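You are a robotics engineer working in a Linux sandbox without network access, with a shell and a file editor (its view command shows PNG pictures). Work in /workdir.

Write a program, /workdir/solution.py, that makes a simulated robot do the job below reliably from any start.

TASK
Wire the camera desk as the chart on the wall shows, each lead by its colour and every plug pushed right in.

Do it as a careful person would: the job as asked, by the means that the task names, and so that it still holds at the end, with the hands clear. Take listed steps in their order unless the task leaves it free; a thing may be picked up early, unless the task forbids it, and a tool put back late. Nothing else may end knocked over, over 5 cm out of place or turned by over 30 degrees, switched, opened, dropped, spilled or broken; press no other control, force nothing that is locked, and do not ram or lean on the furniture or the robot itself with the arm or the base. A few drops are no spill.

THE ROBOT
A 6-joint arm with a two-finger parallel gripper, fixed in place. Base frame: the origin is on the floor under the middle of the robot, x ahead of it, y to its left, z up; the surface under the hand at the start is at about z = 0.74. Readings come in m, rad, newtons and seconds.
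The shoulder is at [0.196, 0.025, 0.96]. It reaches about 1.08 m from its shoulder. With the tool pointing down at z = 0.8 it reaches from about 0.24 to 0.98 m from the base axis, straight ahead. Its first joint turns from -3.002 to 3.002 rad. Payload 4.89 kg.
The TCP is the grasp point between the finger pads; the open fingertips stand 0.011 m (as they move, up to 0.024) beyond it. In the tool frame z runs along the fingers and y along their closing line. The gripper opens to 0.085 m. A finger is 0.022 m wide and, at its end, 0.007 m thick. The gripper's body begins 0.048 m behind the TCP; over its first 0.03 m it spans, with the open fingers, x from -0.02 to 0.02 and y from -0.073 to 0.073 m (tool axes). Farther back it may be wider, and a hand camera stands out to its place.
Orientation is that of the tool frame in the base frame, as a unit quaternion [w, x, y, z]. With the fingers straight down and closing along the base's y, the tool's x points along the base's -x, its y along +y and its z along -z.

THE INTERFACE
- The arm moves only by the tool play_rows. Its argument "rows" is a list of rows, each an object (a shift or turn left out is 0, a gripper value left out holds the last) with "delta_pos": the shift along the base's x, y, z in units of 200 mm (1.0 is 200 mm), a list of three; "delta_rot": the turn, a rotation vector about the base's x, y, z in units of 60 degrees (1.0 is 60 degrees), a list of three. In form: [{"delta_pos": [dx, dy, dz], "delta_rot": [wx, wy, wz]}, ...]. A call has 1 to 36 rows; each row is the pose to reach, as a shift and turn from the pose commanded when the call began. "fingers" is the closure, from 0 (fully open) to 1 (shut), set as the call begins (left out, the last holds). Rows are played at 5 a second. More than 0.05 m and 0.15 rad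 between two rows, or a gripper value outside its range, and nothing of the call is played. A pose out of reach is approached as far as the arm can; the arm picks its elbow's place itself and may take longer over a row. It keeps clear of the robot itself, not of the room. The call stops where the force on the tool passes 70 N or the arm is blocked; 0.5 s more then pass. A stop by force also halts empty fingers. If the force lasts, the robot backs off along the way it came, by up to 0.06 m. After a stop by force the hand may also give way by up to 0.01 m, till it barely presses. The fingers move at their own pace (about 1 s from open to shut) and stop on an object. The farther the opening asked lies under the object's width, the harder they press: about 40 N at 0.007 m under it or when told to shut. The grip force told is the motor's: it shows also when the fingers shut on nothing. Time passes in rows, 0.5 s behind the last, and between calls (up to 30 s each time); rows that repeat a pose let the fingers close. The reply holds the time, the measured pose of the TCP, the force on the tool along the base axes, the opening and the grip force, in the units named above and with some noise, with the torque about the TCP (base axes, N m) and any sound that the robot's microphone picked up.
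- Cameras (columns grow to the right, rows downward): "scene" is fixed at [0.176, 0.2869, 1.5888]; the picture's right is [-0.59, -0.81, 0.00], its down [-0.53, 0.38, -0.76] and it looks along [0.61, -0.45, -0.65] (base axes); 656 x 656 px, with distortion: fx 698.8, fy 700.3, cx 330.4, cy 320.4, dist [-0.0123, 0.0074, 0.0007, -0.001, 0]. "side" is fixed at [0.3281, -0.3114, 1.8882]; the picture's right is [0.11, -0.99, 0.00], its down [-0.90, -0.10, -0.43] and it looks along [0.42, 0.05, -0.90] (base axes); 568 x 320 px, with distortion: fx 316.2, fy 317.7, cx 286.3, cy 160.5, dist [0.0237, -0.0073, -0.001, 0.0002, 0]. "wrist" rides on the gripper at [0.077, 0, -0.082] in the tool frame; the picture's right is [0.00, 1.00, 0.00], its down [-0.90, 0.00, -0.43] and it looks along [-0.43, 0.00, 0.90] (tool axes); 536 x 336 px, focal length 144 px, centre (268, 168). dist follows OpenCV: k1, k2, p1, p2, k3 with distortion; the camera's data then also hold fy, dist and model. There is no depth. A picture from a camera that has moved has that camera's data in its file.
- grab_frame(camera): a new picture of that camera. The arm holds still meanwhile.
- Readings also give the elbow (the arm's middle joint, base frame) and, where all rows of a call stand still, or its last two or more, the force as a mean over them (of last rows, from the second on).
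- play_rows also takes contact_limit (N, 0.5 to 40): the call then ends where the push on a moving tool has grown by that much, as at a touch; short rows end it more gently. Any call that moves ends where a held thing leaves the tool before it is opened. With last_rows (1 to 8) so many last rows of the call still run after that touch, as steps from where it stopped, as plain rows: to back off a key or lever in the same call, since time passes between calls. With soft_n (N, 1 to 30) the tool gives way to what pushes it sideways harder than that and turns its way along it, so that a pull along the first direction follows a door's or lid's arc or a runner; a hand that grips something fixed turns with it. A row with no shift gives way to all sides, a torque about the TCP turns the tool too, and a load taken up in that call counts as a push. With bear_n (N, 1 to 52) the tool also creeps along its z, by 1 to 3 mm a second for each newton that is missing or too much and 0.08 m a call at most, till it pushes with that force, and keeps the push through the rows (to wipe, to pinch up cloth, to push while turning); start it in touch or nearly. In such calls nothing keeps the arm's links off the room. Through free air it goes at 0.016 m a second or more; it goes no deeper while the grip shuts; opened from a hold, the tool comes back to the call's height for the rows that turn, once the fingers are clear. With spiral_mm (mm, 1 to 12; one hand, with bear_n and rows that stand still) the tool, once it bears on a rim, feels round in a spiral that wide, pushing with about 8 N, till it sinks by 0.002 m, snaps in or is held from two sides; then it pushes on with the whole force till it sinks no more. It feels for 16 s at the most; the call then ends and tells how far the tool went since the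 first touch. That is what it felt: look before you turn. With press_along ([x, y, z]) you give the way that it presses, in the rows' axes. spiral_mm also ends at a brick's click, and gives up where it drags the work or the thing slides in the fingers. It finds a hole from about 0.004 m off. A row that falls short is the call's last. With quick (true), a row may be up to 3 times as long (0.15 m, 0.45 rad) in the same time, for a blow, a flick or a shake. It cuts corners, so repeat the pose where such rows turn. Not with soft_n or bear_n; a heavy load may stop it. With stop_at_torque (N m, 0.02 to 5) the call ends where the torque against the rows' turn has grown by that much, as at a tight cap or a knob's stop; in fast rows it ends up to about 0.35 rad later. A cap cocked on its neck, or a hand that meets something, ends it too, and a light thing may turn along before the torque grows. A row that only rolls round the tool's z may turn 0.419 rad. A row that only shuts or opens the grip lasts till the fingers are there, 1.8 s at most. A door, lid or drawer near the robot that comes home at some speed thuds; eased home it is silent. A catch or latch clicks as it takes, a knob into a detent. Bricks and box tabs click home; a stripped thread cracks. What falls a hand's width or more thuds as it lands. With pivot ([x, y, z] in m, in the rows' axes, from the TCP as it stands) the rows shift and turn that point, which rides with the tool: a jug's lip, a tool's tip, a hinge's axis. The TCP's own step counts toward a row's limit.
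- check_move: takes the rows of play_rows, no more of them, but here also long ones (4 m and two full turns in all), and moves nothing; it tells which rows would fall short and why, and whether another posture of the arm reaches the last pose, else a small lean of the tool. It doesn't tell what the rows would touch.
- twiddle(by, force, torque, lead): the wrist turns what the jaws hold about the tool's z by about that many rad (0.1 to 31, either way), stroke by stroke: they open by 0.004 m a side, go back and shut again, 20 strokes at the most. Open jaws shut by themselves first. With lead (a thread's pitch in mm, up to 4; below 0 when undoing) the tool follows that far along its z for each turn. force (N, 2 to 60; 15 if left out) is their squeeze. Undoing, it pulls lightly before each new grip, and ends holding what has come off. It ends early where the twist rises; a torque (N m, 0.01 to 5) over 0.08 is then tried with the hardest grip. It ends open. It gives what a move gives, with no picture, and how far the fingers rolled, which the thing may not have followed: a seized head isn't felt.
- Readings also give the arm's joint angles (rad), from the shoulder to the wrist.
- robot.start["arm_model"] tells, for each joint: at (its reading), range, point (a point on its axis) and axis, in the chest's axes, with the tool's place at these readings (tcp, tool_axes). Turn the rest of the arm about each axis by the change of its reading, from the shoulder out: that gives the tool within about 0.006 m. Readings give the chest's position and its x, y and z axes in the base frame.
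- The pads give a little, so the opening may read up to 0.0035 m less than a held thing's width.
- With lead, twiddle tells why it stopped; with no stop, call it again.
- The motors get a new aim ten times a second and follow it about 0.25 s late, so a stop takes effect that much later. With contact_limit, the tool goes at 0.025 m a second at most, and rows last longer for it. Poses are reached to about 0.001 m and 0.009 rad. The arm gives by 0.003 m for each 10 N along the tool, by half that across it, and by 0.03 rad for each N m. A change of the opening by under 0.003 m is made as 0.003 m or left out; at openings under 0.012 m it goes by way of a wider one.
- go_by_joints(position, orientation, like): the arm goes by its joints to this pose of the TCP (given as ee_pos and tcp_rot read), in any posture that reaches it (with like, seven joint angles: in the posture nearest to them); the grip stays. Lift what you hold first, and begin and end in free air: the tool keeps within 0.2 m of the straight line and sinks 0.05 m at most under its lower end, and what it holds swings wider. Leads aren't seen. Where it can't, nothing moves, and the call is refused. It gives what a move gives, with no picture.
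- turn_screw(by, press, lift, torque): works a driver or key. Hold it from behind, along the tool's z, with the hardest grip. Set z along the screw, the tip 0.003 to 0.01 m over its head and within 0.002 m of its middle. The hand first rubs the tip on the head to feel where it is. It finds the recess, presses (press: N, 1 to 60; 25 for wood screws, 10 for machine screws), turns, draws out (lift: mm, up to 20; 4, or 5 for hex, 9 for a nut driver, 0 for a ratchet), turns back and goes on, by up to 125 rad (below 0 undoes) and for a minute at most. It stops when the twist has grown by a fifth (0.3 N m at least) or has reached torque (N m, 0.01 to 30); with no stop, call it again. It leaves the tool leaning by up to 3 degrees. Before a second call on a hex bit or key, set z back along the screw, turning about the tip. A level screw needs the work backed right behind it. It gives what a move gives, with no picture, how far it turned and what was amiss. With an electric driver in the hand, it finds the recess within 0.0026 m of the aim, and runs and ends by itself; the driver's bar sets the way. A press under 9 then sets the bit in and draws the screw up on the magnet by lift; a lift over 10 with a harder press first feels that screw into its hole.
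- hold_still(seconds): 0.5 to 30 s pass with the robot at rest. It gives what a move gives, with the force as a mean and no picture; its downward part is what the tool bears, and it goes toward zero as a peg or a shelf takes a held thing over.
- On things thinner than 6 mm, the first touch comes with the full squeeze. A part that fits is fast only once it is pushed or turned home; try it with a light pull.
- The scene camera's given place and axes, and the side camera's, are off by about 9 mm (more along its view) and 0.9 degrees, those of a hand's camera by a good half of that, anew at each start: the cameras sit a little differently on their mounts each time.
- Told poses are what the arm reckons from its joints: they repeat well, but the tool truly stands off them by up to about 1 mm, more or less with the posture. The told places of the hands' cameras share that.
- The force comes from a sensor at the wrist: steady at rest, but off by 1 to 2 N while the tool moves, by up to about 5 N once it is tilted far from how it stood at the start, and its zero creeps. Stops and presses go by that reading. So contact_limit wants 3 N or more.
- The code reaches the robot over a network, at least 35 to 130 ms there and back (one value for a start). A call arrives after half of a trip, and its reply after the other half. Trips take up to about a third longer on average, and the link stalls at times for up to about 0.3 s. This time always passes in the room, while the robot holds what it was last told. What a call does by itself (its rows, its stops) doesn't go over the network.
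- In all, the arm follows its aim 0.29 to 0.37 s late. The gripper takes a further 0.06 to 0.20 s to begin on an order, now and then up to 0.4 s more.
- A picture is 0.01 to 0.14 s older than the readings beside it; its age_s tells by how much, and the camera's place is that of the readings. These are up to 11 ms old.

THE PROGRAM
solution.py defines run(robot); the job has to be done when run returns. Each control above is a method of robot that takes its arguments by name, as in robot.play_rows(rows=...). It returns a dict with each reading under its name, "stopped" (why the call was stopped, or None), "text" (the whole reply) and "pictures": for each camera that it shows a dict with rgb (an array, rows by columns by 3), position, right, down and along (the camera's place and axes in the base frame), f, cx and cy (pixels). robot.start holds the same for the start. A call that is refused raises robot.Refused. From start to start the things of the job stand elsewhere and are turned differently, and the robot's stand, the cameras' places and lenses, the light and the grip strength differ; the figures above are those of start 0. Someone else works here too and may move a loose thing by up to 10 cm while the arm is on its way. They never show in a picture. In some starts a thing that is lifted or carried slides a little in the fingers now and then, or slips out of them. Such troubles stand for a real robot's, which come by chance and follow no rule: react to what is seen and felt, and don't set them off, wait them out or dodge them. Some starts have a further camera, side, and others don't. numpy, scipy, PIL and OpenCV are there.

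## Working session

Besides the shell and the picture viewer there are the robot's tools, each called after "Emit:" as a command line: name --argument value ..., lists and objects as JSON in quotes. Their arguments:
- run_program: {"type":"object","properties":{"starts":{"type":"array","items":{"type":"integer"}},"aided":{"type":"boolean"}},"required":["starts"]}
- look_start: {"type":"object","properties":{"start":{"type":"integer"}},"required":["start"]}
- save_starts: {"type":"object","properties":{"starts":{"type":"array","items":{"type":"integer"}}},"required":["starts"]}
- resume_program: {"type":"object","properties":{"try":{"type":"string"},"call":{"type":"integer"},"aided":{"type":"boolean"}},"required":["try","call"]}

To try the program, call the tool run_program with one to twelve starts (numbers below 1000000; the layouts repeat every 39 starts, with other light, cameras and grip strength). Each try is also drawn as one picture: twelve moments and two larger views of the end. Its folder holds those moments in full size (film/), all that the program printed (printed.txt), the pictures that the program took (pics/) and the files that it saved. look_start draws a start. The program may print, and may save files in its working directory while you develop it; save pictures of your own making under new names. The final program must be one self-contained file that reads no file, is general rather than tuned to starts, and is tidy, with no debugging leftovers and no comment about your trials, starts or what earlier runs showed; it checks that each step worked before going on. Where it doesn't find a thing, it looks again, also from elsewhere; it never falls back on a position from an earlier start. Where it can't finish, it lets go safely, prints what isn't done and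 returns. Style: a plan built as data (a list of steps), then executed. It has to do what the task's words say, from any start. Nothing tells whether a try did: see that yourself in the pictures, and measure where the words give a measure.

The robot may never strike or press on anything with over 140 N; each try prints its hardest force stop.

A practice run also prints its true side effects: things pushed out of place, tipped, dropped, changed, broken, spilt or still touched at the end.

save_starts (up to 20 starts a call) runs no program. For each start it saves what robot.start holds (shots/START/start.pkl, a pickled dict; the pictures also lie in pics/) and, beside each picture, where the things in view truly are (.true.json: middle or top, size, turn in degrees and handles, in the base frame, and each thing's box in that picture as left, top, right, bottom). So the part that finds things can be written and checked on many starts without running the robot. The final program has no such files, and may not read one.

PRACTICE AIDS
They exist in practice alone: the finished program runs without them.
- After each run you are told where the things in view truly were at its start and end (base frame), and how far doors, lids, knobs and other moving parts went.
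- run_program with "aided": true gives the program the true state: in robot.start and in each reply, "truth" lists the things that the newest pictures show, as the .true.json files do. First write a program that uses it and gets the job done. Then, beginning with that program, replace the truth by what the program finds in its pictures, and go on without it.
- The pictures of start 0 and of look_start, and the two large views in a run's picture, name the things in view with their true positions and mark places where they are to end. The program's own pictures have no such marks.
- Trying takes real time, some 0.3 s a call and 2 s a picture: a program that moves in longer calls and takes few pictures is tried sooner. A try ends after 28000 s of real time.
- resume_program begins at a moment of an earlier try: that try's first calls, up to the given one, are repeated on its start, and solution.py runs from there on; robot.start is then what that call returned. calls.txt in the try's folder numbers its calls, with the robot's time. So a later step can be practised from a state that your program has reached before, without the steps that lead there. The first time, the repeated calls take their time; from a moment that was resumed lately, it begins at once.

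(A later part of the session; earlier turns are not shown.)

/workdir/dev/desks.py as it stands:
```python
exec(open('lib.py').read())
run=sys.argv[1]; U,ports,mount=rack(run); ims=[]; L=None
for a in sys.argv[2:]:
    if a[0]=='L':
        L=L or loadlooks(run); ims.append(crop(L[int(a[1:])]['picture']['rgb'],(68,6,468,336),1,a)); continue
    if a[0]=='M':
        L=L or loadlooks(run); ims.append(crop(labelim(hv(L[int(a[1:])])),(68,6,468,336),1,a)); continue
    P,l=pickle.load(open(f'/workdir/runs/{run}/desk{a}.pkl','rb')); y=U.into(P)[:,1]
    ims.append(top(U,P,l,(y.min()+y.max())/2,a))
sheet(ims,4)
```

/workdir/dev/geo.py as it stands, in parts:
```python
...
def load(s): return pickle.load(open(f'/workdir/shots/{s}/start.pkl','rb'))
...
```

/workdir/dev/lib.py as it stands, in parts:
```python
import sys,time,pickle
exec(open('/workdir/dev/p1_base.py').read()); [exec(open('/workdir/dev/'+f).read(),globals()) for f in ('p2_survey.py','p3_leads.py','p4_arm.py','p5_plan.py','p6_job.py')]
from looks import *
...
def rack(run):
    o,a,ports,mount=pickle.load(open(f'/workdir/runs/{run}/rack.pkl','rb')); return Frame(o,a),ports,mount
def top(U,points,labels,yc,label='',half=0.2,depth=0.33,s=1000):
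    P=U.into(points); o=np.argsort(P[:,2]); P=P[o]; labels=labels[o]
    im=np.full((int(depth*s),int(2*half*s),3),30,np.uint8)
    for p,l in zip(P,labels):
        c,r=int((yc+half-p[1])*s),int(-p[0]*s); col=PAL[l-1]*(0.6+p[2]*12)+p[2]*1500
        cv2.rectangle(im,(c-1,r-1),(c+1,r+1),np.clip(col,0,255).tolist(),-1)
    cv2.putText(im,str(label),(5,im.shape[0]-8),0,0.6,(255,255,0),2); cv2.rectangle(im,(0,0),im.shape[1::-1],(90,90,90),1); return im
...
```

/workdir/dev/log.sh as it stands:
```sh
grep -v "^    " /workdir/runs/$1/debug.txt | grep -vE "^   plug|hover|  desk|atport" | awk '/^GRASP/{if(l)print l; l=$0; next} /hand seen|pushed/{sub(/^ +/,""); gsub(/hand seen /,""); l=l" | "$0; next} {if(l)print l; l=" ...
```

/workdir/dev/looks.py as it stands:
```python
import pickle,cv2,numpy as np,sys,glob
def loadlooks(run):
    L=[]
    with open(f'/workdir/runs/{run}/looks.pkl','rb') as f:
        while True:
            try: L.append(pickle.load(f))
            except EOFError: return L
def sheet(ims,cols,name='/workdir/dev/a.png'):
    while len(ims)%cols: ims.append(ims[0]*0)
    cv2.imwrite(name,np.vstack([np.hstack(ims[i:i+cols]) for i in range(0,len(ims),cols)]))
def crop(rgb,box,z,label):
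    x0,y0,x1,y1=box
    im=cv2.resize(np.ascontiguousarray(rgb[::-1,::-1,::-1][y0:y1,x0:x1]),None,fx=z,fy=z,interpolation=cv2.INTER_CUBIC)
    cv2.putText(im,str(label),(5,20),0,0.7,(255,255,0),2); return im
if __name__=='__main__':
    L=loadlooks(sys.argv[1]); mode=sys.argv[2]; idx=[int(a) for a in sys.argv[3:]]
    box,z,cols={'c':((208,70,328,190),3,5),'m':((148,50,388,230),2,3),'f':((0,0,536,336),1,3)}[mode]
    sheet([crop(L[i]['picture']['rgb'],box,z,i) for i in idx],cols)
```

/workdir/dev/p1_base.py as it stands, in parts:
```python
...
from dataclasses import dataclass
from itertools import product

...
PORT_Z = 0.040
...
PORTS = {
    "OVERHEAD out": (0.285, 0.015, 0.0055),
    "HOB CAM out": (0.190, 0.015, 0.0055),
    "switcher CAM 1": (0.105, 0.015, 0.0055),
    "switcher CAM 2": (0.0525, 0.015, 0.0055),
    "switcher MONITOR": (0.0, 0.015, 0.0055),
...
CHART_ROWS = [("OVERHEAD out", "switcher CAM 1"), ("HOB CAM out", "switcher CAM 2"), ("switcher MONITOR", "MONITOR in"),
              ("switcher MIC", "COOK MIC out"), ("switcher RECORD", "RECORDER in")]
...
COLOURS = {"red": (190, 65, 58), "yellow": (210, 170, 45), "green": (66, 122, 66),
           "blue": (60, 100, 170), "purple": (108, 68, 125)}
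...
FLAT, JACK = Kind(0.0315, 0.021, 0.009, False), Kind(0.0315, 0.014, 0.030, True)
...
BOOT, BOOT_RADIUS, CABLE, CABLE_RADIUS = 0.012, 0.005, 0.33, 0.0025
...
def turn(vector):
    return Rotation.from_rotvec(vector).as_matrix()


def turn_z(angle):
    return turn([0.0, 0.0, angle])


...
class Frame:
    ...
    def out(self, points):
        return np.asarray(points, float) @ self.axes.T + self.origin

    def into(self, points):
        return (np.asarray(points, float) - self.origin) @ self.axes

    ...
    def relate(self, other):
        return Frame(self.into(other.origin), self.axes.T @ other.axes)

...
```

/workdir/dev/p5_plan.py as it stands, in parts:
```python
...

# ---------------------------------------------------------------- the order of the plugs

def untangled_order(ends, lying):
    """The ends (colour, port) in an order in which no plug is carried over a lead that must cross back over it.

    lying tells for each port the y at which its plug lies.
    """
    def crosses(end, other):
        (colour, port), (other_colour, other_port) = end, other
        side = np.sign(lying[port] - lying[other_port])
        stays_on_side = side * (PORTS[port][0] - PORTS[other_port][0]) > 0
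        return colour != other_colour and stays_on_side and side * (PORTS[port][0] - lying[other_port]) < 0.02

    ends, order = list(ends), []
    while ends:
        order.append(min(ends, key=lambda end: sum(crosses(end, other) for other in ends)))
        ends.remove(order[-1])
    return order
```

```bash
cd /workdir/dev && bash log.sh 010_start4 170 | head -32; grep -n -B3 hover ../runs/010_start4/debug.txt | grep -E "look|hover" | sed -n 9,24p; echo; bash log.sh 010_start1 120 
```

```text
mount [-1.7 -4.1 -3. -3.3 9.9 -7.2] units [0.8411 -0.1699 0.7399] 0.05 [4 6 6 6 5 6 7 7 6 3]
 lying OVERHEAD out=0.308 CAM 1=0.236 HOB CAM out=0.125 switcher CAM 2=0.037 switcher MONITOR=0.048 MONITOR in=-0.027 switcher MIC=-0.15 COOK MIC out=-0.221 switcher RECO
red OVERHEAD out [-29.7 307.8 7.] h -15 p -0.0 err [-1.7 -0.3 -0.1] t90 L15 o34 | [0. 0. 0.9] 1.7 f0.92 T[1.7 0.3 0.1] 0.0 | [1.4 -0. 0.1] 2.4 f0.92 T[1.1 -0.1 -0.8] -1.7
red CAM 1 [-49.6 236.1 7.] h 2 p 0.0 err [-1.1 0.5 -0.1] t90 L15 o34 | [-0.2 0. 1.4] 2.3 f0.88 T[1.1 0.4 0.1] 0.0 | [0.5 0. 0.4] 2.8 f0.88 T[1.7 0.2 -1.6] -2.6 | D-0.0002
blue HOB CAM out [-117.5 124.9 7.] h -6 p -0.0 err [-1. 0.3 -0.1] t90 BLOCKED
 tug spot=[-173.3 129.6 6.5] width=0.005 shift=[-73.5 -15. 0.]
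blue HOB CAM out [-183.5 120.1 7.] h 6 p 0.0 err [-0.8 0.7 -0.1] t90 L15 o34 | [0.8 0. -0.1] -0.9 f0.79 T[0.9 0.3 0.1] -0.0 | [-0.2 0. 0.6] 0.9 f0.84 T[1. 0.2 0.2] 1.0 | 
blue CAM 2 [-129.4 36.1 7.] h -50 p -0.0 err [-1.2 -0.3 0.2] t89 L15 o34
 TROUBLE what=something lay under the fingers
blue CAM 2 [-129.4 36.1 7.] h -51 p -0.0 err [-1.7 -1. 0.4] t88 L15 o34
 TROUBLE what=something lay under the fingers
blue CAM 2 [-129.2 35.3 7.] h -52 p -0.0 err [-1.8 -0.5 0.2] t89 L15 o28 | [1.5 -0. -0.7] -2.3 f0.92 T[1.8 0.4 -0.2] -1.0 | [-1.1 0. 1.6] 2.6 f0.73 T[0.5 0.7 0.8] 1.4 | D
yellow MONITOR [-25.8 47.5 7.] h -5 p -0.0 err [-1.2 0.9 -0.1] t90 BLOCKED
 TROUBLE what=the plug cannot be got at
yellow MONITOR [-25.8 47.6 7.] h -5 p -0.0 err [-1.2 0.9 -0.1] t90 BLOCKED
 TROUBLE what=the plug cannot be got at
yellow MONITOR [-26. 47.8 7.] h -5 p -0.0 err [-1.4 1.1 -0.1] t90 BLOCKED
 tug spot=[-136.3 73.9 4.1] width=0.005 shift=[-67.2 74. 0.]
 TROUBLE what=the yellow plug is not where it was seen
yellow MONITOR [-25.9 47.8 7.] h -5 p -0.0 err [-1.3 1.2 -0.1] t90 BLOCKED
 TROUBLE what=the plug cannot be got at
yellow MONITOR [-25.9 47.7 7.] h -5 p -0.0 err [-1.3 1.1 -0.1] t90 BLOCKED
 TROUBLE what=the plug cannot be got at
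yellow MONITOR [-25.9 47.4 7.] h -5 p -0.0 err [-1.3 0.8 -0.1] t90 BLOCKED
 TROUBLE what=the plug cannot be got at
yellow MONITOR [-25.7 47.5 7.] h -6 p -0.0 err [-1.1 0.9 -0.1] t90 BLOCKED
 TROUBLE what=the plug cannot be got at
yellow MONITOR [-25.8 47.7 7.] h -5 p -0.0 err [-1.3 1.1 -0.1] t90 BLOCKED
 TROUBLE what=the plug cannot be got at
yellow MONITOR [-26. 47.7 7.] h -5 p -0.0 err [-1.5 1. -0.1] t90 BLOCKED
 tug spot=[-110.5 60.6 5.2] width=0.005 shift=[-70.9 70.6 0.]
 TROUBLE what=the yellow plug is not where it was seen
230-    look 69
231:  hover shift=[ 1.3  0.4 -0.4] fit=0.9574
254-    look 75
255:  hover shift=[ 1.5  0.6 -0.4] fit=0.9574
278-    look 81
279:  hover shift=[ 1.4  0.4 -0.4] fit=0.9574
388-    look 117
389:  hover shift=[0. 0. 0.] fit=0.0
578-    look 184
579:  hover shift=[-1.  -0.5 -0. ] fit=0.4
632-    look 202
633:  hover shift=[ 0.9 -0.2  0.6] fit=0.913
668-    look 211
669:  hover shift=[1.5 0.1 0.3] fit=0.9444
715-    look 224
716:  hover shift=[1.2 0.3 0.1] fit=0.9024

mount [3.1 0.6 0.9 -2. -4.8 -5.7] units [0.742 -0.3205 0.7415] -0.03 [3 6 6 6 5 6 7 7 5 3]
 lying OVERHEAD out=0.267 CAM 1=0.193 HOB CAM out=0.133 switcher CAM 2=0.068 switcher MONITOR=0.017 MONITOR in=-0.048 sw
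red OVERHEAD out [-94.9 266.9 7.] h -10 p -0.0 err [1. -0.5 1.5] t90 L15 o34 | [-0.3 -0. 0.3] 1.0 f0.92 T[-0.9 -0.7 -1.5
red CAM 1 [-96.2 175.4 7.] h -33 p -0.0 err [0.6 -0.7 1.5] t90 BLOCKED
 postponed step=plug the red lead into CAM 1 by=blue
blue HOB CAM out [-46.6 133.3 7.] h -30 p -0.0 err [0.1 0.1 1.5] t90 L15 o34 | [0.2 0. 0.2] 0.7 f0.92 T[-0.1 -0.4 -1.5] 
blue CAM 2 [-83.2 66.5 7.] h -35 p -0.0 err [0.5 -0.3 1.5] t90 L15 o34 | [0.7 -0. -0.6] -0.7 f0.92 T[0.1 -0.1 -1.5] -0.0
red CAM 1 [-96.2 175.7 7.] h -34 p -0.0 err [0.5 -0.4 1.5] t90 BLOCKED
 tug spot=[-142.3 207.3 6.5] width=0.005 shift=[-64.1 38.9 0.]
red CAM 1 [-190. 184.8 7.] h -76 p -0.0 err [-0. 1.1 1.5] t90 L15 o34 | [0.5 -0. -0.1] 0.2 f0.92 T[0.3 -0.5 -1.5] 0.0 | 
yellow MONITOR [-73.2 16.7 7.] h 31 p 0.0 err [0.4 -0.3 1.5] t90 L15 o34 | [0.1 -0. 0.9] 1.9 f0.89 T[0.5 0.3 -1.2] 1.0 |
green MIC [-98.1 -132.8 7.] h 23 p 0.0 err [0.1 -0.7 1.5] t90 L15 o27 | [-1.4 -0. 1.7] 2.9 f0.88 T[-0.5 0.1 -1.5] 0.0 | 
 slid by=[-1.3 -0. 1.8] pitch=2.7702
 | D0.0003  [0.3 0.4 -0.4]
green COOK MIC out [-34.6 -244.5 7.] h -27 p -0.0 err [0.8 0.2 2.] t86 L15 o27 | [-1. -0.1 1.3] 1.7 f0.88 T[-0.9 -0.2 -1
yellow MONITOR in [-31.9 -47.2 7.] h 14 p 0.0 err [-0.2 -0.4 1.5] t90 BLOCKED
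 tug spot=[-144.9 -85.4 3.9] width=0.005 shift=[-19.9 1.6 0.]
yellow MONITOR in [-30.3 -63.2 7.] h -1 p -0.0 err [0.1 -0.4 1.5] t90 BLOCKED
 tug spot=[-133. -71.1 3.9] width=0.005 shift=[-71. 70.5 0.]
 TROUBLE what=the yellow plug is not where it was seen
yellow MONITOR in [-30.4 -62.9 7.] h -1 p -0.0 err [0. -0.1 1.5] t90 BLOCKED
 tug spot=[-133.1 -71. 4.2] width=0.005 shift=[-72.7 68.7 0.]
 TROUBLE what=the yellow plug is not where it was seen
yellow MONITOR in [-30.4 -63. 7.] h -1 p -0.0 err [0. -0.2 1.5] t90 BLOCKED
 tug spot=[-164.3 -74.3 3.6] width=0.005 shift=[-10.4 17.1 0.]
 TROUBLE what=the yellow plug is not where it was seen
yellow MONITOR in [-30.1 -62.9 7.4] h -1 p 3.3 err [0.3 -0.1 1.9] t90 BLOCKED
 tug spot=[-132.8 -70.8 3.6] width=0.005 shift=[-72.6 68.8 0.]
 TROUBLE what=the yellow plug is not where it was seen
yellow MONITOR in [-30.2 -62.8 7.3] h -1 p 2.9 err [0.3 -0.1 1.8] t90 BLOCKED
 tug spot=[-148.1 -75.2 3.6] width=0.005 shift=[-19.7 -3.6 0.]
yellow MONITOR in [-41.8 -88.4 7.] h -13 p -0.0 err [1.1 0. 1.5] t90 L15 o28 | [-0.1 -0. 0.3] 1.5 f0.93 T[-1.1 0.4 -1.5]
purple RECORD [-38.8 -335.2 7.] h -50 p -0.0 err [0.3 0.5 1.5] t90 BLOCKED
 tug spot=[-94.1 -249. 8.1] width=0.005 shift=[13.6 14.6 0.]
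purple RECORD [-34.3 -327.2 7.] h -55 p -0.0 err [0.8 0.8 1.5] t90 BLOCKED
 tug spot=[-85.4 -238.4 6.2] width=0.005 shift=[-19.5 4.6 0.]
purple RECORD [-45.5 -318. 7.] h -48 p -0.0 err [0.4 0.6 1.5] t90 BLOCKED
 tug spot=[-103.9 -235.1 7.1] width=0.005 shift=[6.4 18.9 0.]
purple RECORD [-41.3 -303.1 7.] h -50 p -0.0 err [0.6 1. 1.5] t90 BLOCKED
 tug spot=[-77.9 -261.1 7.7] width=0.005 shift=[-18.5 46.5 0.]
purple RECORD [-38.7 -255.8 7.] h -29 p -0.0 err [-0.1 -0.1 1.5] t90 L15 o28 | [0. 0. 0.4] 1.4 f0.92 T[0.5 -0.1 -1.5] -0
purple RECORDER in [-101.5 -344.2 7.] h -62 p -0.0 err [0.4 0.4 1.5] t90 L20 o34 | [0.4 -0. 0.1] 0.0 f0.73 T[-0.4 -0.1 -
```

```bash
cd /workdir/dev && grep -nE "desk|GRASP|tug|TROUBLE" ../runs/010_start4/debug.txt | sed -n 22,36p | cut -c1-100; grep -nE "desk|GRASP|tug|TROUBLE" ../runs/010_start4/debug.txt | tail -8| cut -c1-130; python3 desks.py 010_start4 1 17 19 L117 L92 L100 60 200
```

```text
252:GRASP blue switcher CAM 2 [-129.4   36.1    7. ] h -51 p -0.0 err [-1.7 -1.   0.4] tilt 88 lean 
259:  TROUBLE what=something lay under the fingers
270:  desk 15 5 views, look 80
273:  desk 16 5 views, look 80
276:GRASP blue switcher CAM 2 [-129.2   35.3    7. ] h -52 p -0.0 err [-1.8 -0.5  0.2] tilt 89 lean 
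306:  desk 17 6 views, look 89
309:  desk 18 6 views, look 89
312:GRASP yellow switcher MONITOR [-25.8  47.5   7. ] h -5 p -0.0 err [-1.2  0.9 -0.1] tilt 90 BLOCK
323:  desk 19 10 views, look 94
324:  TROUBLE what=the plug cannot be got at
337:  desk 20 6 views, look 100
340:  desk 21 6 views, look 100
343:GRASP yellow switcher MONITOR [-25.8  47.6   7. ] h -5 p -0.0 err [-1.2  0.9 -0.1] tilt 90 BLOCK
354:  desk 22 10 views, look 105
355:  TROUBLE what=the plug cannot be got at
2259:  desk 185 5 views, look 715
2262:  desk 186 5 views, look 715
2265:GRASP yellow switcher MONITOR [-46.2  -1.7   7. ] h 59 p 0.0 err [-0.1  0.9 -0.1] tilt 90 BLOCKED
2276:  desk 187 10 views, look 720
2277:  tug spot=[-145.3 -113.7   10.4] width=0.005 shift=[  4.6 -19.5   0. ]
2281:  TROUBLE what=the yellow plug is not where it was seen
2282:  TROUBLE what=the plug is not in
2309:  desk 188 13 views, look 734Traceback (most recent call last):
  File "/workdir/dev/desks.py", line 8, in <module>
    P,l=pickle.load(open(f'/workdir/runs/{run}/desk{a}.pkl','rb')); y=U.into(P)[:,1]
                    ~~~~^^^^^^^^^^^^^^^^^^^^^^^^^^^^^^^^^^^^^^^^^
FileNotFoundError: [Errno 2] No such file or directory: '/workdir/runs/010_start4/desk200.pkl'
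```

View /workdir/dev/a.png

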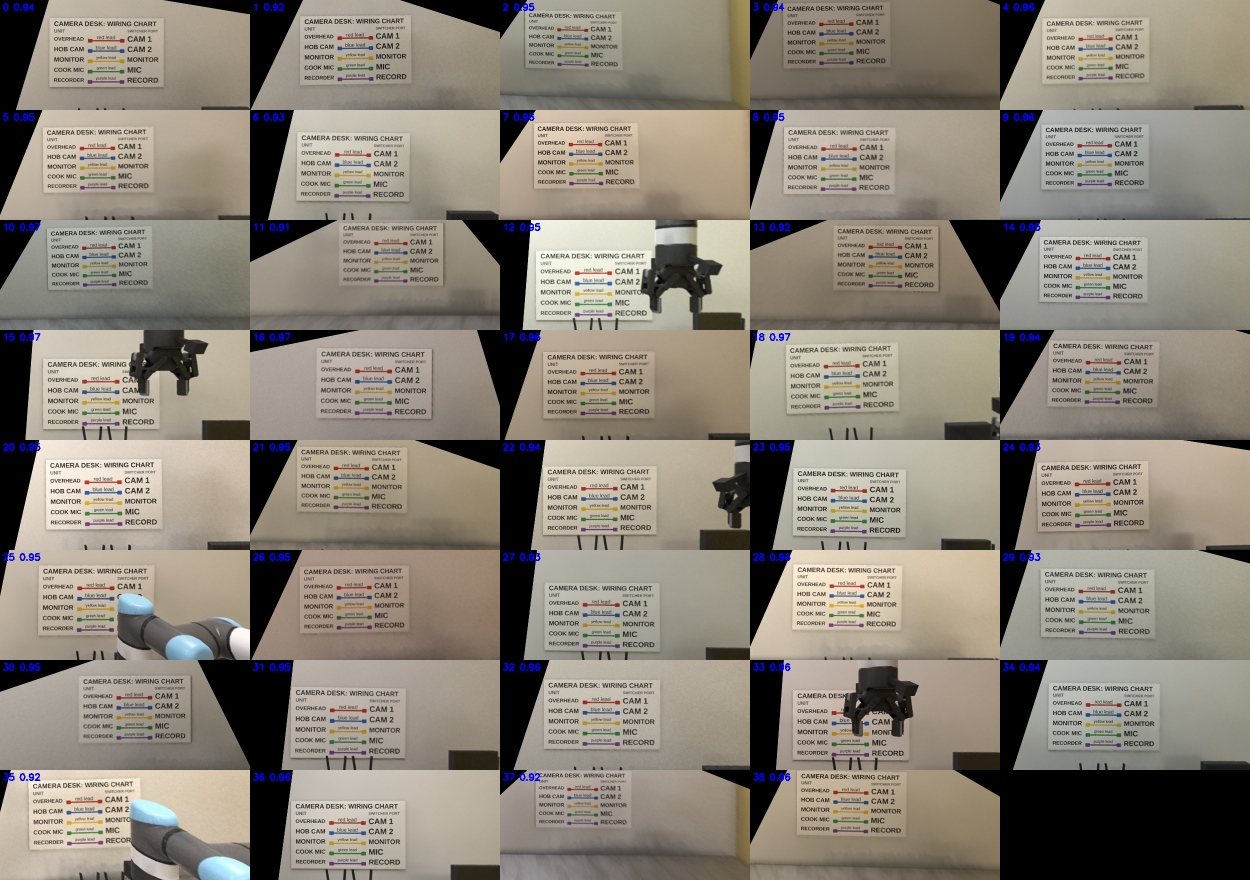

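```bash
cd /workdir/dev && python3 desks.py 010_start4 2 15 19 187 L117 L92 L100 L720
```

```text
(no output)
```

View /workdir/dev/a.png

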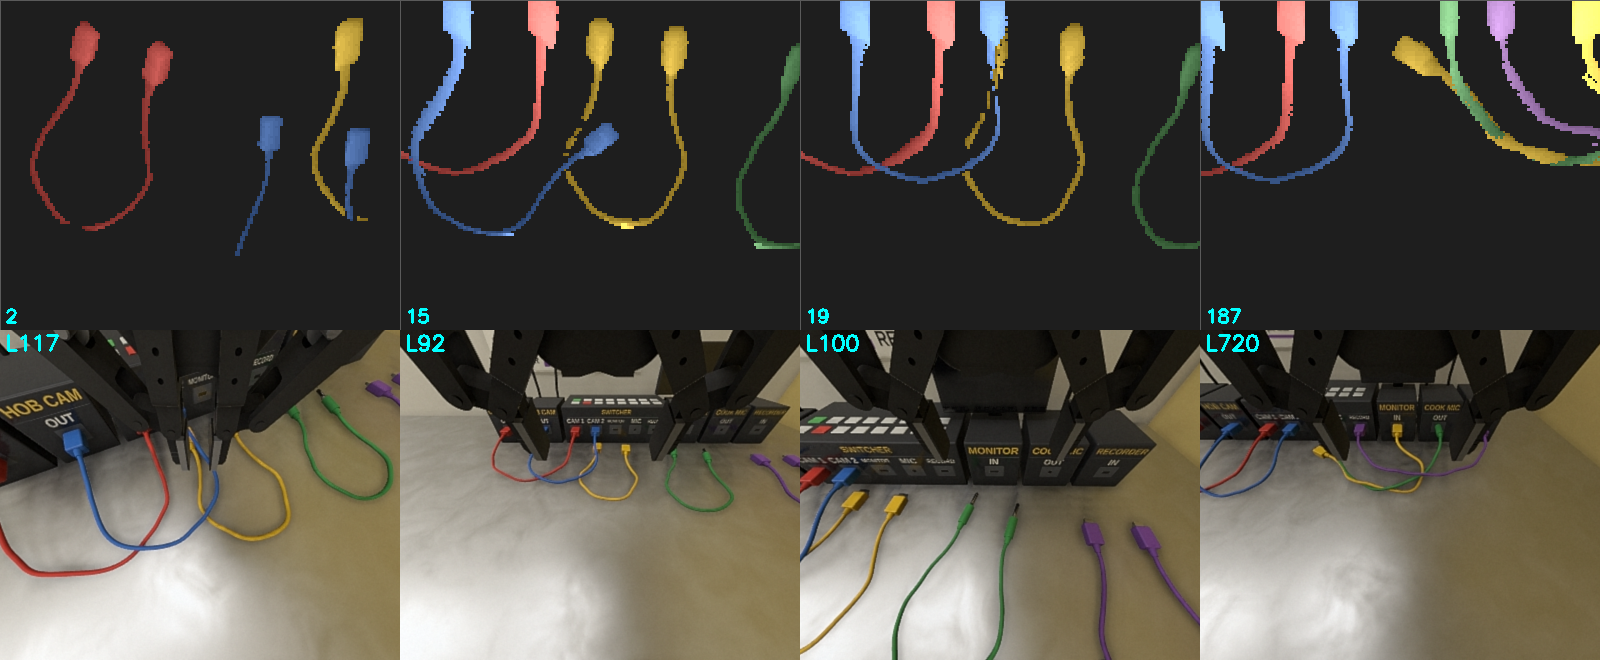

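```bash
cd /workdir/dev && cat > t17.py <<'E'
exec(open('lib.py').read())
import re
def truef(t):
    R = turn_z(np.radians(t['yaw'] + 90)) @ turn([0, -np.radians(t['tilt'] - 90), 0])
    return Frame(np.array(t['centre']) + R[:, 0] * (0.084 - t['size'][2]) / 2, R)
def course(a,b,length=0.335):
    t=np.linspace(0,1,40)[:,None]
    ends=[p.out([-FLAT.length-BOOT,0,0]) for p in (a,b)]
    for reach in np.arange(0.01,0.3,0.005):
        pts=[ends[0],ends[0]-a.axes[:,0]*reach,ends[1]-b.axes[:,0]*reach,ends[1]]
        c=(1-t)**3*pts[0]+3*t*(1-t)**2*pts[1]+3*t*t*(1-t)*pts[2]+t**3*pts[3]
        if np.linalg.norm(np.diff(c,axis=0),axis=1).sum()>length: break
    return c
ims=[]
for run,ds in (('010_start1',(4,10,18,22)),('010_start3',(4,8,14,18)),('010_start2',(4,10,16,22))):
    U,ports,mount=rack(run); L=loadlooks(run)
    desks={int(n):int(b) for n,b in re.findall(r'desk (\d+) \d+ views, look (\d+)',open(f'../runs/{run}/debug.txt').read())}
    for d in ds:
        P,l=pickle.load(open(f'/workdir/runs/{run}/desk{d}.pkl','rb')); y=U.into(P)[:,1]; yc=(y.min()+y.max())/2
        im=top(U,P,l,yc,f'{run[4:]} {d}')
        for c in COLOURS:
            ts=[]
            for k in range(desks[d],desks[d]-5,-1):
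                ts=[truef(t) for t in L[k]['truth'] if t['name']==c+' plug']
                if len(ts)==2: break
            if len(ts)==2:
                for p in U.into(course(*ts)): cv2.circle(im,(int((yc+0.2-p[1])*1000),int(-p[0]*1000)),1,(255,255,255),-1)
        ims.append(im)
sheet(ims,4)
E
python3 t17.py
```

```text
(no output)
```

View /workdir/dev/a.png

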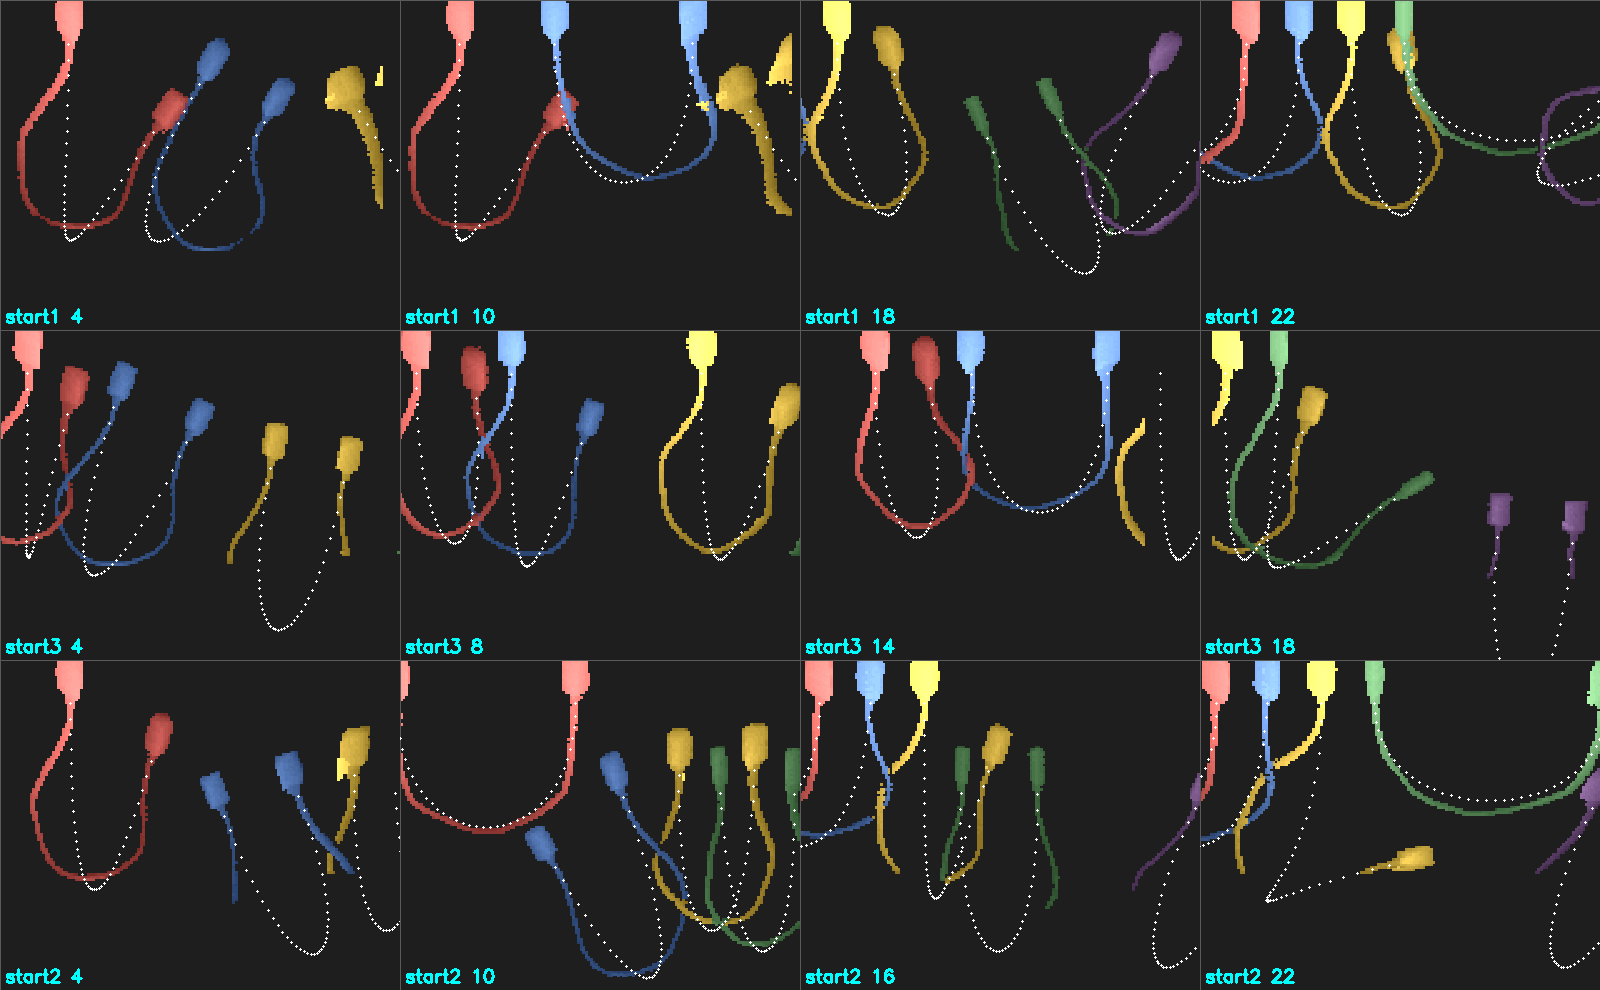

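```bash
cd /workdir/dev && python3 - <<'E'
s=open('p5_plan.py').read()
s=s[:s.index('# ---------------------------------------------------------------- the order of the plugs')]
s+='''# ---------------------------------------------------------------- the order of the plugs

def lead_course(left, right):
    """Points (x, y) along a lead between two plugs: their bodies and a cable that bends as little as it can."""
    share = np.linspace(0, 1, 40)
    waves = np.sin(np.pi * np.arange(1, 6) * share[:, None])
    start, end = (plug.out([-FLAT.length - BOOT, 0, 0])[:2] for plug in (left, right))
    steady = left.heading + np.pi + share * (np.pi + right.heading - left.heading)

    def cable(x):
        headings = steady + waves @ x
        return headings, start + np.cumsum(np.c_[np.cos(headings), np.sin(headings)], 0) * CABLE / len(share)

    def errors(x):
        headings, points = cable(x)
        return np.r_[np.diff(headings), 100 * (points[-1] - end)]

    bodies = [plug.out([[-0.01 * k, 0, 0] for k in range(5)])[:, :2] for plug in (left, right)]
    return np.r_[bodies[0], cable(least_squares(errors, np.zeros(5)).x)[1], bodies[1][::-1]]


def hindrance(course, plug):
    """From 0 to 1: how surely a lead on that course keeps the fingers off a plug."""
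    held = plug.out([[-0.008, 0, 0], [-0.018, 0, 0], [-0.03, 0, 0]])[:, :2]
    return np.clip((0.04 - np.linalg.norm(course[:, None] - held, axis=2).min()) / 0.025, 0, 1)


def best_order(wiring, lying, filled):
    """The empty ports in the order in which their plugs are least covered and their leads least wound together.

    lying holds for each empty port the frame of its plug, in the units' frame.
    """
    seats = {port: Frame(np.array([0.0, y, PORT_Z]), np.eye(3)) for port, (y, _, _) in PORTS.items()}
    lead_of = {port: ports for ports in wiring.values() for port in ports}

    @cache
    def covering_cost(port, lead, seated):
        course = lead_course(*(seats[end] if is_in else lying[end] for end, is_in in zip(lead, seated)))
        if port in lead:
            course = course[:20] if port == lead[1] else course[-20:]
        by_panel = np.clip(1 + lying[port].origin[0] / 0.12, 0, 1)
        return hindrance(course, lying[port]) * ((1 + 2 * by_panel) if any(seated) else 0.7)

    def winds(port, other):
        """Whether a plug is carried over a lead that has to cross back over it."""
        y, other_y = lying[port].origin[1], lying[other].origin[1]
        side = np.sign(y - other_y)
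        return side * (PORTS[port][0] - PORTS[other][0]) > 0 > side * (PORTS[port][0] - other_y)

    @cache
    def best(empty):
        options = []
        for rank, port in enumerate(empty):
            cost = sum(covering_cost(port, lead, tuple(end not in empty for end in lead)) for lead in wiring.values())
            cost += 0.01 * rank + sum(1.5 for other in empty if other not in lead_of[port] and winds(port, other))
            later_cost, later = best(empty[:rank] + empty[rank + 1:])
            options.append((cost + later_cost, [port] + later))
        return min(options, default=(0.0, []))

    DEBUG('order', best=best, empty=tuple(port for port in lead_of if port not in filled), cost=covering_cost, winds=winds)
    return best(tuple(port for port in lead_of if port not in filled))[1]
'''
open('p5_plan.py','w').write(s)
s=open('p1_base.py').read()
s=s.replace('from itertools import product','from functools import cache\nfrom itertools import product')
open('p1_base.py','w').write(s)
s=open('t17.py').read()
s=s.replace("for p in U.into(course(*ts)):","for p in lead_course(*sorted((U.relate(t) for t in ts),key=lambda t:-t.origin[1])):")
open('t17.py','w').write(s)
E
python3 t17.py
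cat > t18.py <<'E'
exec(open('lib.py').read())
import json,glob
def truef(t):
    R = turn_z(np.radians(t['yaw'] + 90)) @ turn([0, -np.radians(t['tilt'] - 90), 0])
    return Frame(np.array(t['centre']) + R[:, 0] * (0.084 - t['size'][2]) / 2, R)
Us=pickle.load(open('units39.pkl','rb'))
wiring=dict(zip(['red','blue','yellow','green','purple'],CHART_ROWS))
nm={p:c[0].upper()+str(i+1) for c,ps in wiring.items() for i,p in enumerate(ps)}
def DEBUG(kind,**k): global K; K=k
def costs(order,lying):
    empty=list(order); out=[]
    for p in order:
        cs={c:K['cost'](p,lead,tuple(e not in empty for e in lead)) for c,lead in wiring.items()}
        w=sum(1 for o in empty if nm[o][0]!=nm[p][0] and K['winds'](p,o))
        out.append((sum(cs.values()),w)); empty.remove(p)
    return out
tot=np.zeros(4)
for s in range(39):
    U=Frame(*Us[s]); lying={}
    for c,ps in wiring.items():
        for f in glob.glob(f'/workdir/shots/{s}/pics/*.true.json'):
            ts=[U.relate(truef(t)) for t in json.load(open(f))['things'] if t['name']==c+' plug']
            if len(ts)==2: break
        else: print('missing',s,c); break
        lying.update(zip(ps,sorted(ts,key=lambda t:-t.origin[1])))
    if len(lying)<10: continue
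    order=best_order(wiring,lying,set()); a=costs(order,lying); b=costs(list(nm),lying)
    print(s,' '.join(nm[p]+(f'({c:.1f})' if c>0.3 else '')+'w'*w for p,(c,w) in zip(order,a)),'| default',round(sum(c for c,w in b),1),sum(w for c,w in b))
    tot+=[sum(c for c,w in a),sum(w for c,w in a),sum(c for c,w in b),sum(w for c,w in b)]
print(tot/39)
E
python3 t18.py
```

```text
0 R1 B1 B2 R2 Y1 G1 P1 G2(0.7) Y2(1.5) P2 | default 6.2 0
1 R1 B1 B2 R2(1.2) G2 Y2 G1 Y1 P1 P2 | default 4.5 0
2 B2 R2 B1 R1 G2 Y2 P1(0.6) G1 Y1 P2 | default 4.6 1
3 B1 R1 Y1 B2 R2 G1 G2 Y2 P1 P2 | default 4.5 1
4 R1 B1 R2 G2 Y2 Y1 B2 G1 P1 P2 | default 7.3 0
5 B1 R2 R1 B2 Y1(0.3) G1 G2 Y2(0.3) P1 P2 | default 4.3 0
6 R2 B1 R1 G1 P1 G2 Y2(2.1) Y1 B2 P2 | default 10.2 0
7 G1 Y2 Y1 R2(0.7) B2 B1 R1 G2 P1 P2 | default 9.8 1
8 R1 R2 G1 Y2 B1(1.1) Y1 B2 G2 P1 P2 | default 8.3 0
9 R2 R1 B1 B2(0.7) Y1 G1 G2 Y2 P1 P2 | default 3.1 0
10 B1 R2 R1 B2 Y1 G1 Y2(0.7) P1 G2 P2 | default 7.8 0
11 R1 B1 R2(2.0) B2 Y1 G1 Y2 G2 P1 P2 | default 4.5 0
12 B2 R2 B1 R1 Y1 G1 Y2(1.7) P1 G2 P2 | default 5.5 0
13 B1 B2 R2 R1 Y1 Y2 G1(1.0) P1 P2 G2(0.5) | default 6.8 0
14 B1 Y1 B2 R2 R1 Y2 G1(1.3) G2 P1(1.1) P2 | default 9.6 0
15 R1 R2 B1(0.7) B2 Y1 Y2 G1(1.3) G2 P1 P2 | default 2.0 0
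16 B1 B2 R2 R1 Y1 P1 G2 P2 Y2(1.2) G1 | default 4.9 2
17 B2 R2 B1(1.1) R1 G2 Y2 G1 Y1 P1 P2 | default 4.7 0
18 B1 R2 R1 B2 Y1 G1 Y2(1.3) G2 P1 P2 | default 6.7 0
19 R1 R2 B1(0.8) B2 Y1 Y2 G1 G2 P1 P2 | default 0.8 0
20 R1 B2 R2 B1 Y1 G1(0.6) Y2 P1 G2(0.5) P2 | default 7.1 0
21 R1 B1 R2 B2 Y1 G2 Y2 G1(1.0) P1(0.4) P2 | default 2.8 0
22 B2 R1 R2(1.0) B1 Y1 G2 Y2 G1 P1 P2 | default 2.7 1
23 R1 B1 B2 R2 Y1 G1 G2 Y2 P1(0.8) P2 | default 4.5 0
24 R1 B1 B2 R2 Y1 G2 Y2 G1 P1 P2 | default 3.5 0
25 R1 B1 R2(1.6) B2 Y1 G1 Y2 G2 P1 P2 | default 4.2 0
26 R1 B1 R2(2.2) B2 Y1 G1 Y2(1.5) P1 G2 P2 | default 5.8 0
27 B2 R2 R1 B1 Y1 G1 Y2(1.4) G2 P1 P2 | default 3.7 1
28 R1 B1 B2 R2 Y1 G1 Y2(1.4) G2 P1 P2 | default 2.3 0
29 B1 Y1 B2 R2 R1 G2 Y2 G1 P1 P2 | default 4.1 1
30 R1 B1 R2(1.0) B2 Y1 G1 Y2 G2 P1 P2 | default 4.4 0
31 R1 B1 Y1 B2 R2 G1 G2 Y2(1.0) P1(0.7) P2 | default 5.2 1
32 B1 R2 R1 B2 Y1 G2 Y2 G1 P1(1.5) P2 | default 7.1 1
33 R1 R2 B1(1.0) B2 Y1 G1(0.7) Y2 P1 P2 G2 | default 4.8 0
34 B1 Y1 B2 R1 R2(0.4) G1 Y2(2.1) G2 P1 P2 | default 4.4 1
35 R1 B1 B2 R2 Y1 P2 G1 P1 Y2(2.7) G2 | default 10.2 2
36 B2 R2 R1 B1 G2 Y2 G1 Y1 P1 P2 | default 7.4 0
37 B2 R2 R1 Y2 G1(0.5) Y1 B1 G2 P1(0.9) P2 | default 5.0 1
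38 R1 R2 B1(0.9) G2 Y2 G1 Y1 B2 P1 P2 | default 3.0 0
[1.3374 0.     5.3365 0.359 ]
```

View /workdir/dev/a.png

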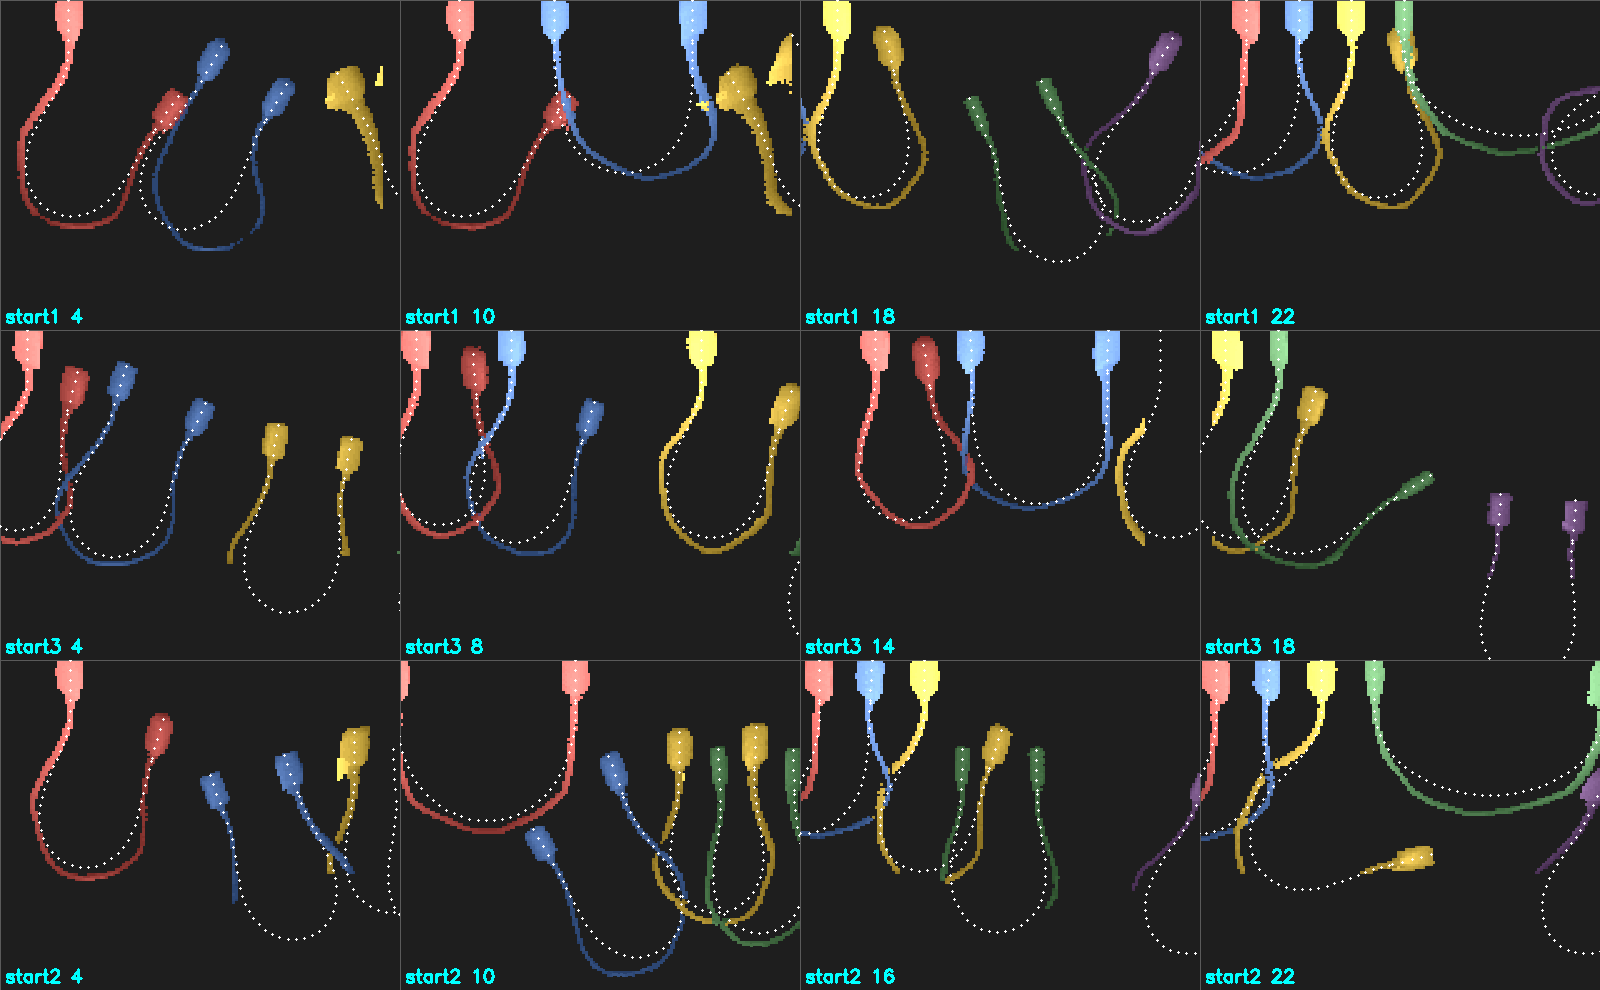

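```bash
cd /workdir/dev && cat > t19.py <<'E'
import re,sys,glob,numpy as np
rows=[]
num=lambda s:[float(x) for x in re.findall(r'-?\d+\.?\d*',s)]
for f in sorted(sum([glob.glob(f'../runs/{p}_*/debug.txt') for p in sys.argv[1:]],[])):
    cur=[]
    for l in open(f):
        if l.startswith('GRASP'): cur=[]; col=l.split()[1]
        if 'hand seen' in l and 'true' in l:
            cur.append(num(l))
            if len(cur)==2:
                a,b=cur; nose=30 if col=='green' else 9
                # b is relative to first
                sx,sz,sp=b[0],b[2],b[3]
                tx,tz,tp=b[5]-a[5],b[7]-a[7],b[8]-a[8]
                rows.append((col=='green',sx,sz,sp,tx,tz,tp,b[4],a[2],a[3]))
R=np.array(rows,float)
print(len(R))
for g in (0,1):
    r=R[R[:,0]==g]; print('green' if g else 'flat',len(r),'seen mean',r[:,1:4].mean(0).round(2),'sd',r[:,1:4].std(0).round(2),'true mean',r[:,4:7].mean(0).round(2),'sd',r[:,4:7].std(0).round(2))
for l in R[np.argsort(-abs(R[:,6]+1.5))[:12]]: print(l.round(1))
E
python3 t19.py 009 010; grep -B1 -A12 "GRASP purple switcher RECORD" ../runs/010_start3/debug.txt | cut -c1-220 | head -24
```

```text
80
flat 64 seen mean [0.36 0.47 2.14] sd [0.75 0.88 1.29] true mean [-0.27 -0.18 -0.16] sd [0.65 0.78 2.17]
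green 16 seen mean [-0.64  1.13  1.49] sd [0.42 0.45 0.95] true mean [ 0.97 -1.64 -2.56] sd [0.83 0.74 1.1 ]
[ 0.  -2.7  3.7  6.4 -1.3  2.5 11.1  0.9  0.4 -0. ]
[ 0.  -1.   1.4  3.9 -0.8  1.   4.5  0.8  0.4 -0.1]
[ 0.  -1.   3.7  7.4 -0.1  1.   4.3  0.9 -0.5 -1. ]
[ 0.  -0.6  0.7  3.3 -0.9  0.2  4.1  0.9  0.3  0.2]
[ 0.  -1.1  1.6  2.6 -1.3  1.   2.4  0.7 -0.7 -2.3]
[ 0.   0.5  0.6  1.4 -1.4  1.6  2.2  0.9 -0.8 -2.3]
[0.  0.6 0.  2.5 0.1 0.1 2.  0.9 0.6 1.6]
[ 0.  -0.7  1.7  2.2 -1.2  0.6  2.   0.6 -0.5 -1.9]
[ 0.  -1.   1.6  3.5 -0.5  1.2  1.8  0.9 -1.1 -1.8]
[ 0.   0.4  0.2  1.7 -1.2  0.1  1.5  0.9 -0.5 -1.5]
[ 0.   0.9  1.   1.1 -0.9  0.2  1.3  0.7 -0.5 -1.9]
[ 0.   1.1 -0.   1.1 -1.1  0.6  1.   0.9 -0.5 -1.1]
   plug purple [-164.3 -275.     7.4] 0.97 (array([-0.97,  0.97]), [0.86, 0.97])
GRASP purple switcher RECORD [-164.3 -275.     7. ] h -5 p -0.0 err [-0.1 -0.   1.5] tilt 90 lean 15 open 0.034
    t473.9 at [-206.5 -271.7   95. ] err [ 0. -0.  0.] [0. 1. 2.] F [1.0, 1.0, -0.5] gap 0.0341 fin=0.60 
    look 123
  hover shift=[ 0.8 -0.6 -0.2] fit=0.9524
    t478.6 at [-188.3 -273.4   27.3] err [ 0.1 -0.3  0.1] [-2. -1.  1.] F [1.3, 0.7, -0.1] gap 0.0341 con=6.00 
    t480.1 at [-188.2 -273.3   27.2] err [ 0.2 -0.2 -0. ] [ 0. -1.  2.] F [1.1, 1.0, 0.1] gap 0.0208 fin=0.89 ['mean force: [1.31, 1.03, 0.03]']
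    look 124
  hand seen [ 0.6  0.  -0.3] -0.3 fit 0.92 true [ 0.1  0.1 -1.5] 0.0
    t482.7 at [-200.1 -272.5   68.5] err [-68.9 -81.9 -22.1] [ -2.   0. -38.] F [1.3, 0.9, -0.9] gap 0.0085 con=8.00 ['stopped in row 10: the held thing left the tool; the commanded pose is now the measured one']
    t484.1 at [-200.2 -272.5   68.5] err [-0.1  0.   0. ] [0. 0. 0.] F [1.5, 0.9, -0.8] gap 0.0293 fin=0.66 ['mean force: [1.52, 0.97, -0.94]']
    t486.2 at [-206.9 -271.9   95.4] err [ 0.4 -0.   0.4] [0. 0. 0.] F [1.2, 1.3, -1.1] gap 0.0293 con=8.00 
  TROUBLE what=the plug slipped out
    t488.1 at [-190.3 -119.8  169.7] err [-0.3  0.2 -0.3] [ 4. -2. -1.] F [1.2, 0.6, -0.6] gap 0.0852 fin=0.01 
--
   plug purple [-169.5 -275.3    7.6] 0.97 (array([-1.,  1.]), [0.86, 0.97])
GRASP purple switcher RECORD [-169.5 -275.3    7. ] h -6 p -0.0 err [-0.2 -0.1  1.5] tilt 90 lean 15 open 0.034
    t512.3 at [-212.2 -271.3   94.9] err [-0.6 -0.1 -0.1] [-1. -1.  3.] F [1.4, 0.8, -0.6] gap 0.0341 fin=0.60 
    look 137
  hover shift=[ 0.5  0.1 -0.4] fit=0.9545
    t516.9 at [-193.6 -273.4   27.3] err [-0.1 -0.4  0.1] [-3. -1.  1.] F [1.1, 1.3, -0.3] gap 0.0341 con=6.00 
    t518.3 at [-193.6 -273.4   27.3] err [-0.1 -0.4  0.1] [-3. -1.  1.] F [1.6, 1.0, -0.3] gap 0.0212 fin=0.89 ['mean force: [1.2, 1.06, -0.14]']
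    look 138
  hand seen [ 0.5 -0.   0.3] 0.2 fit 0.91 true [ 0.2  0.6 -1.5] -0.0
```

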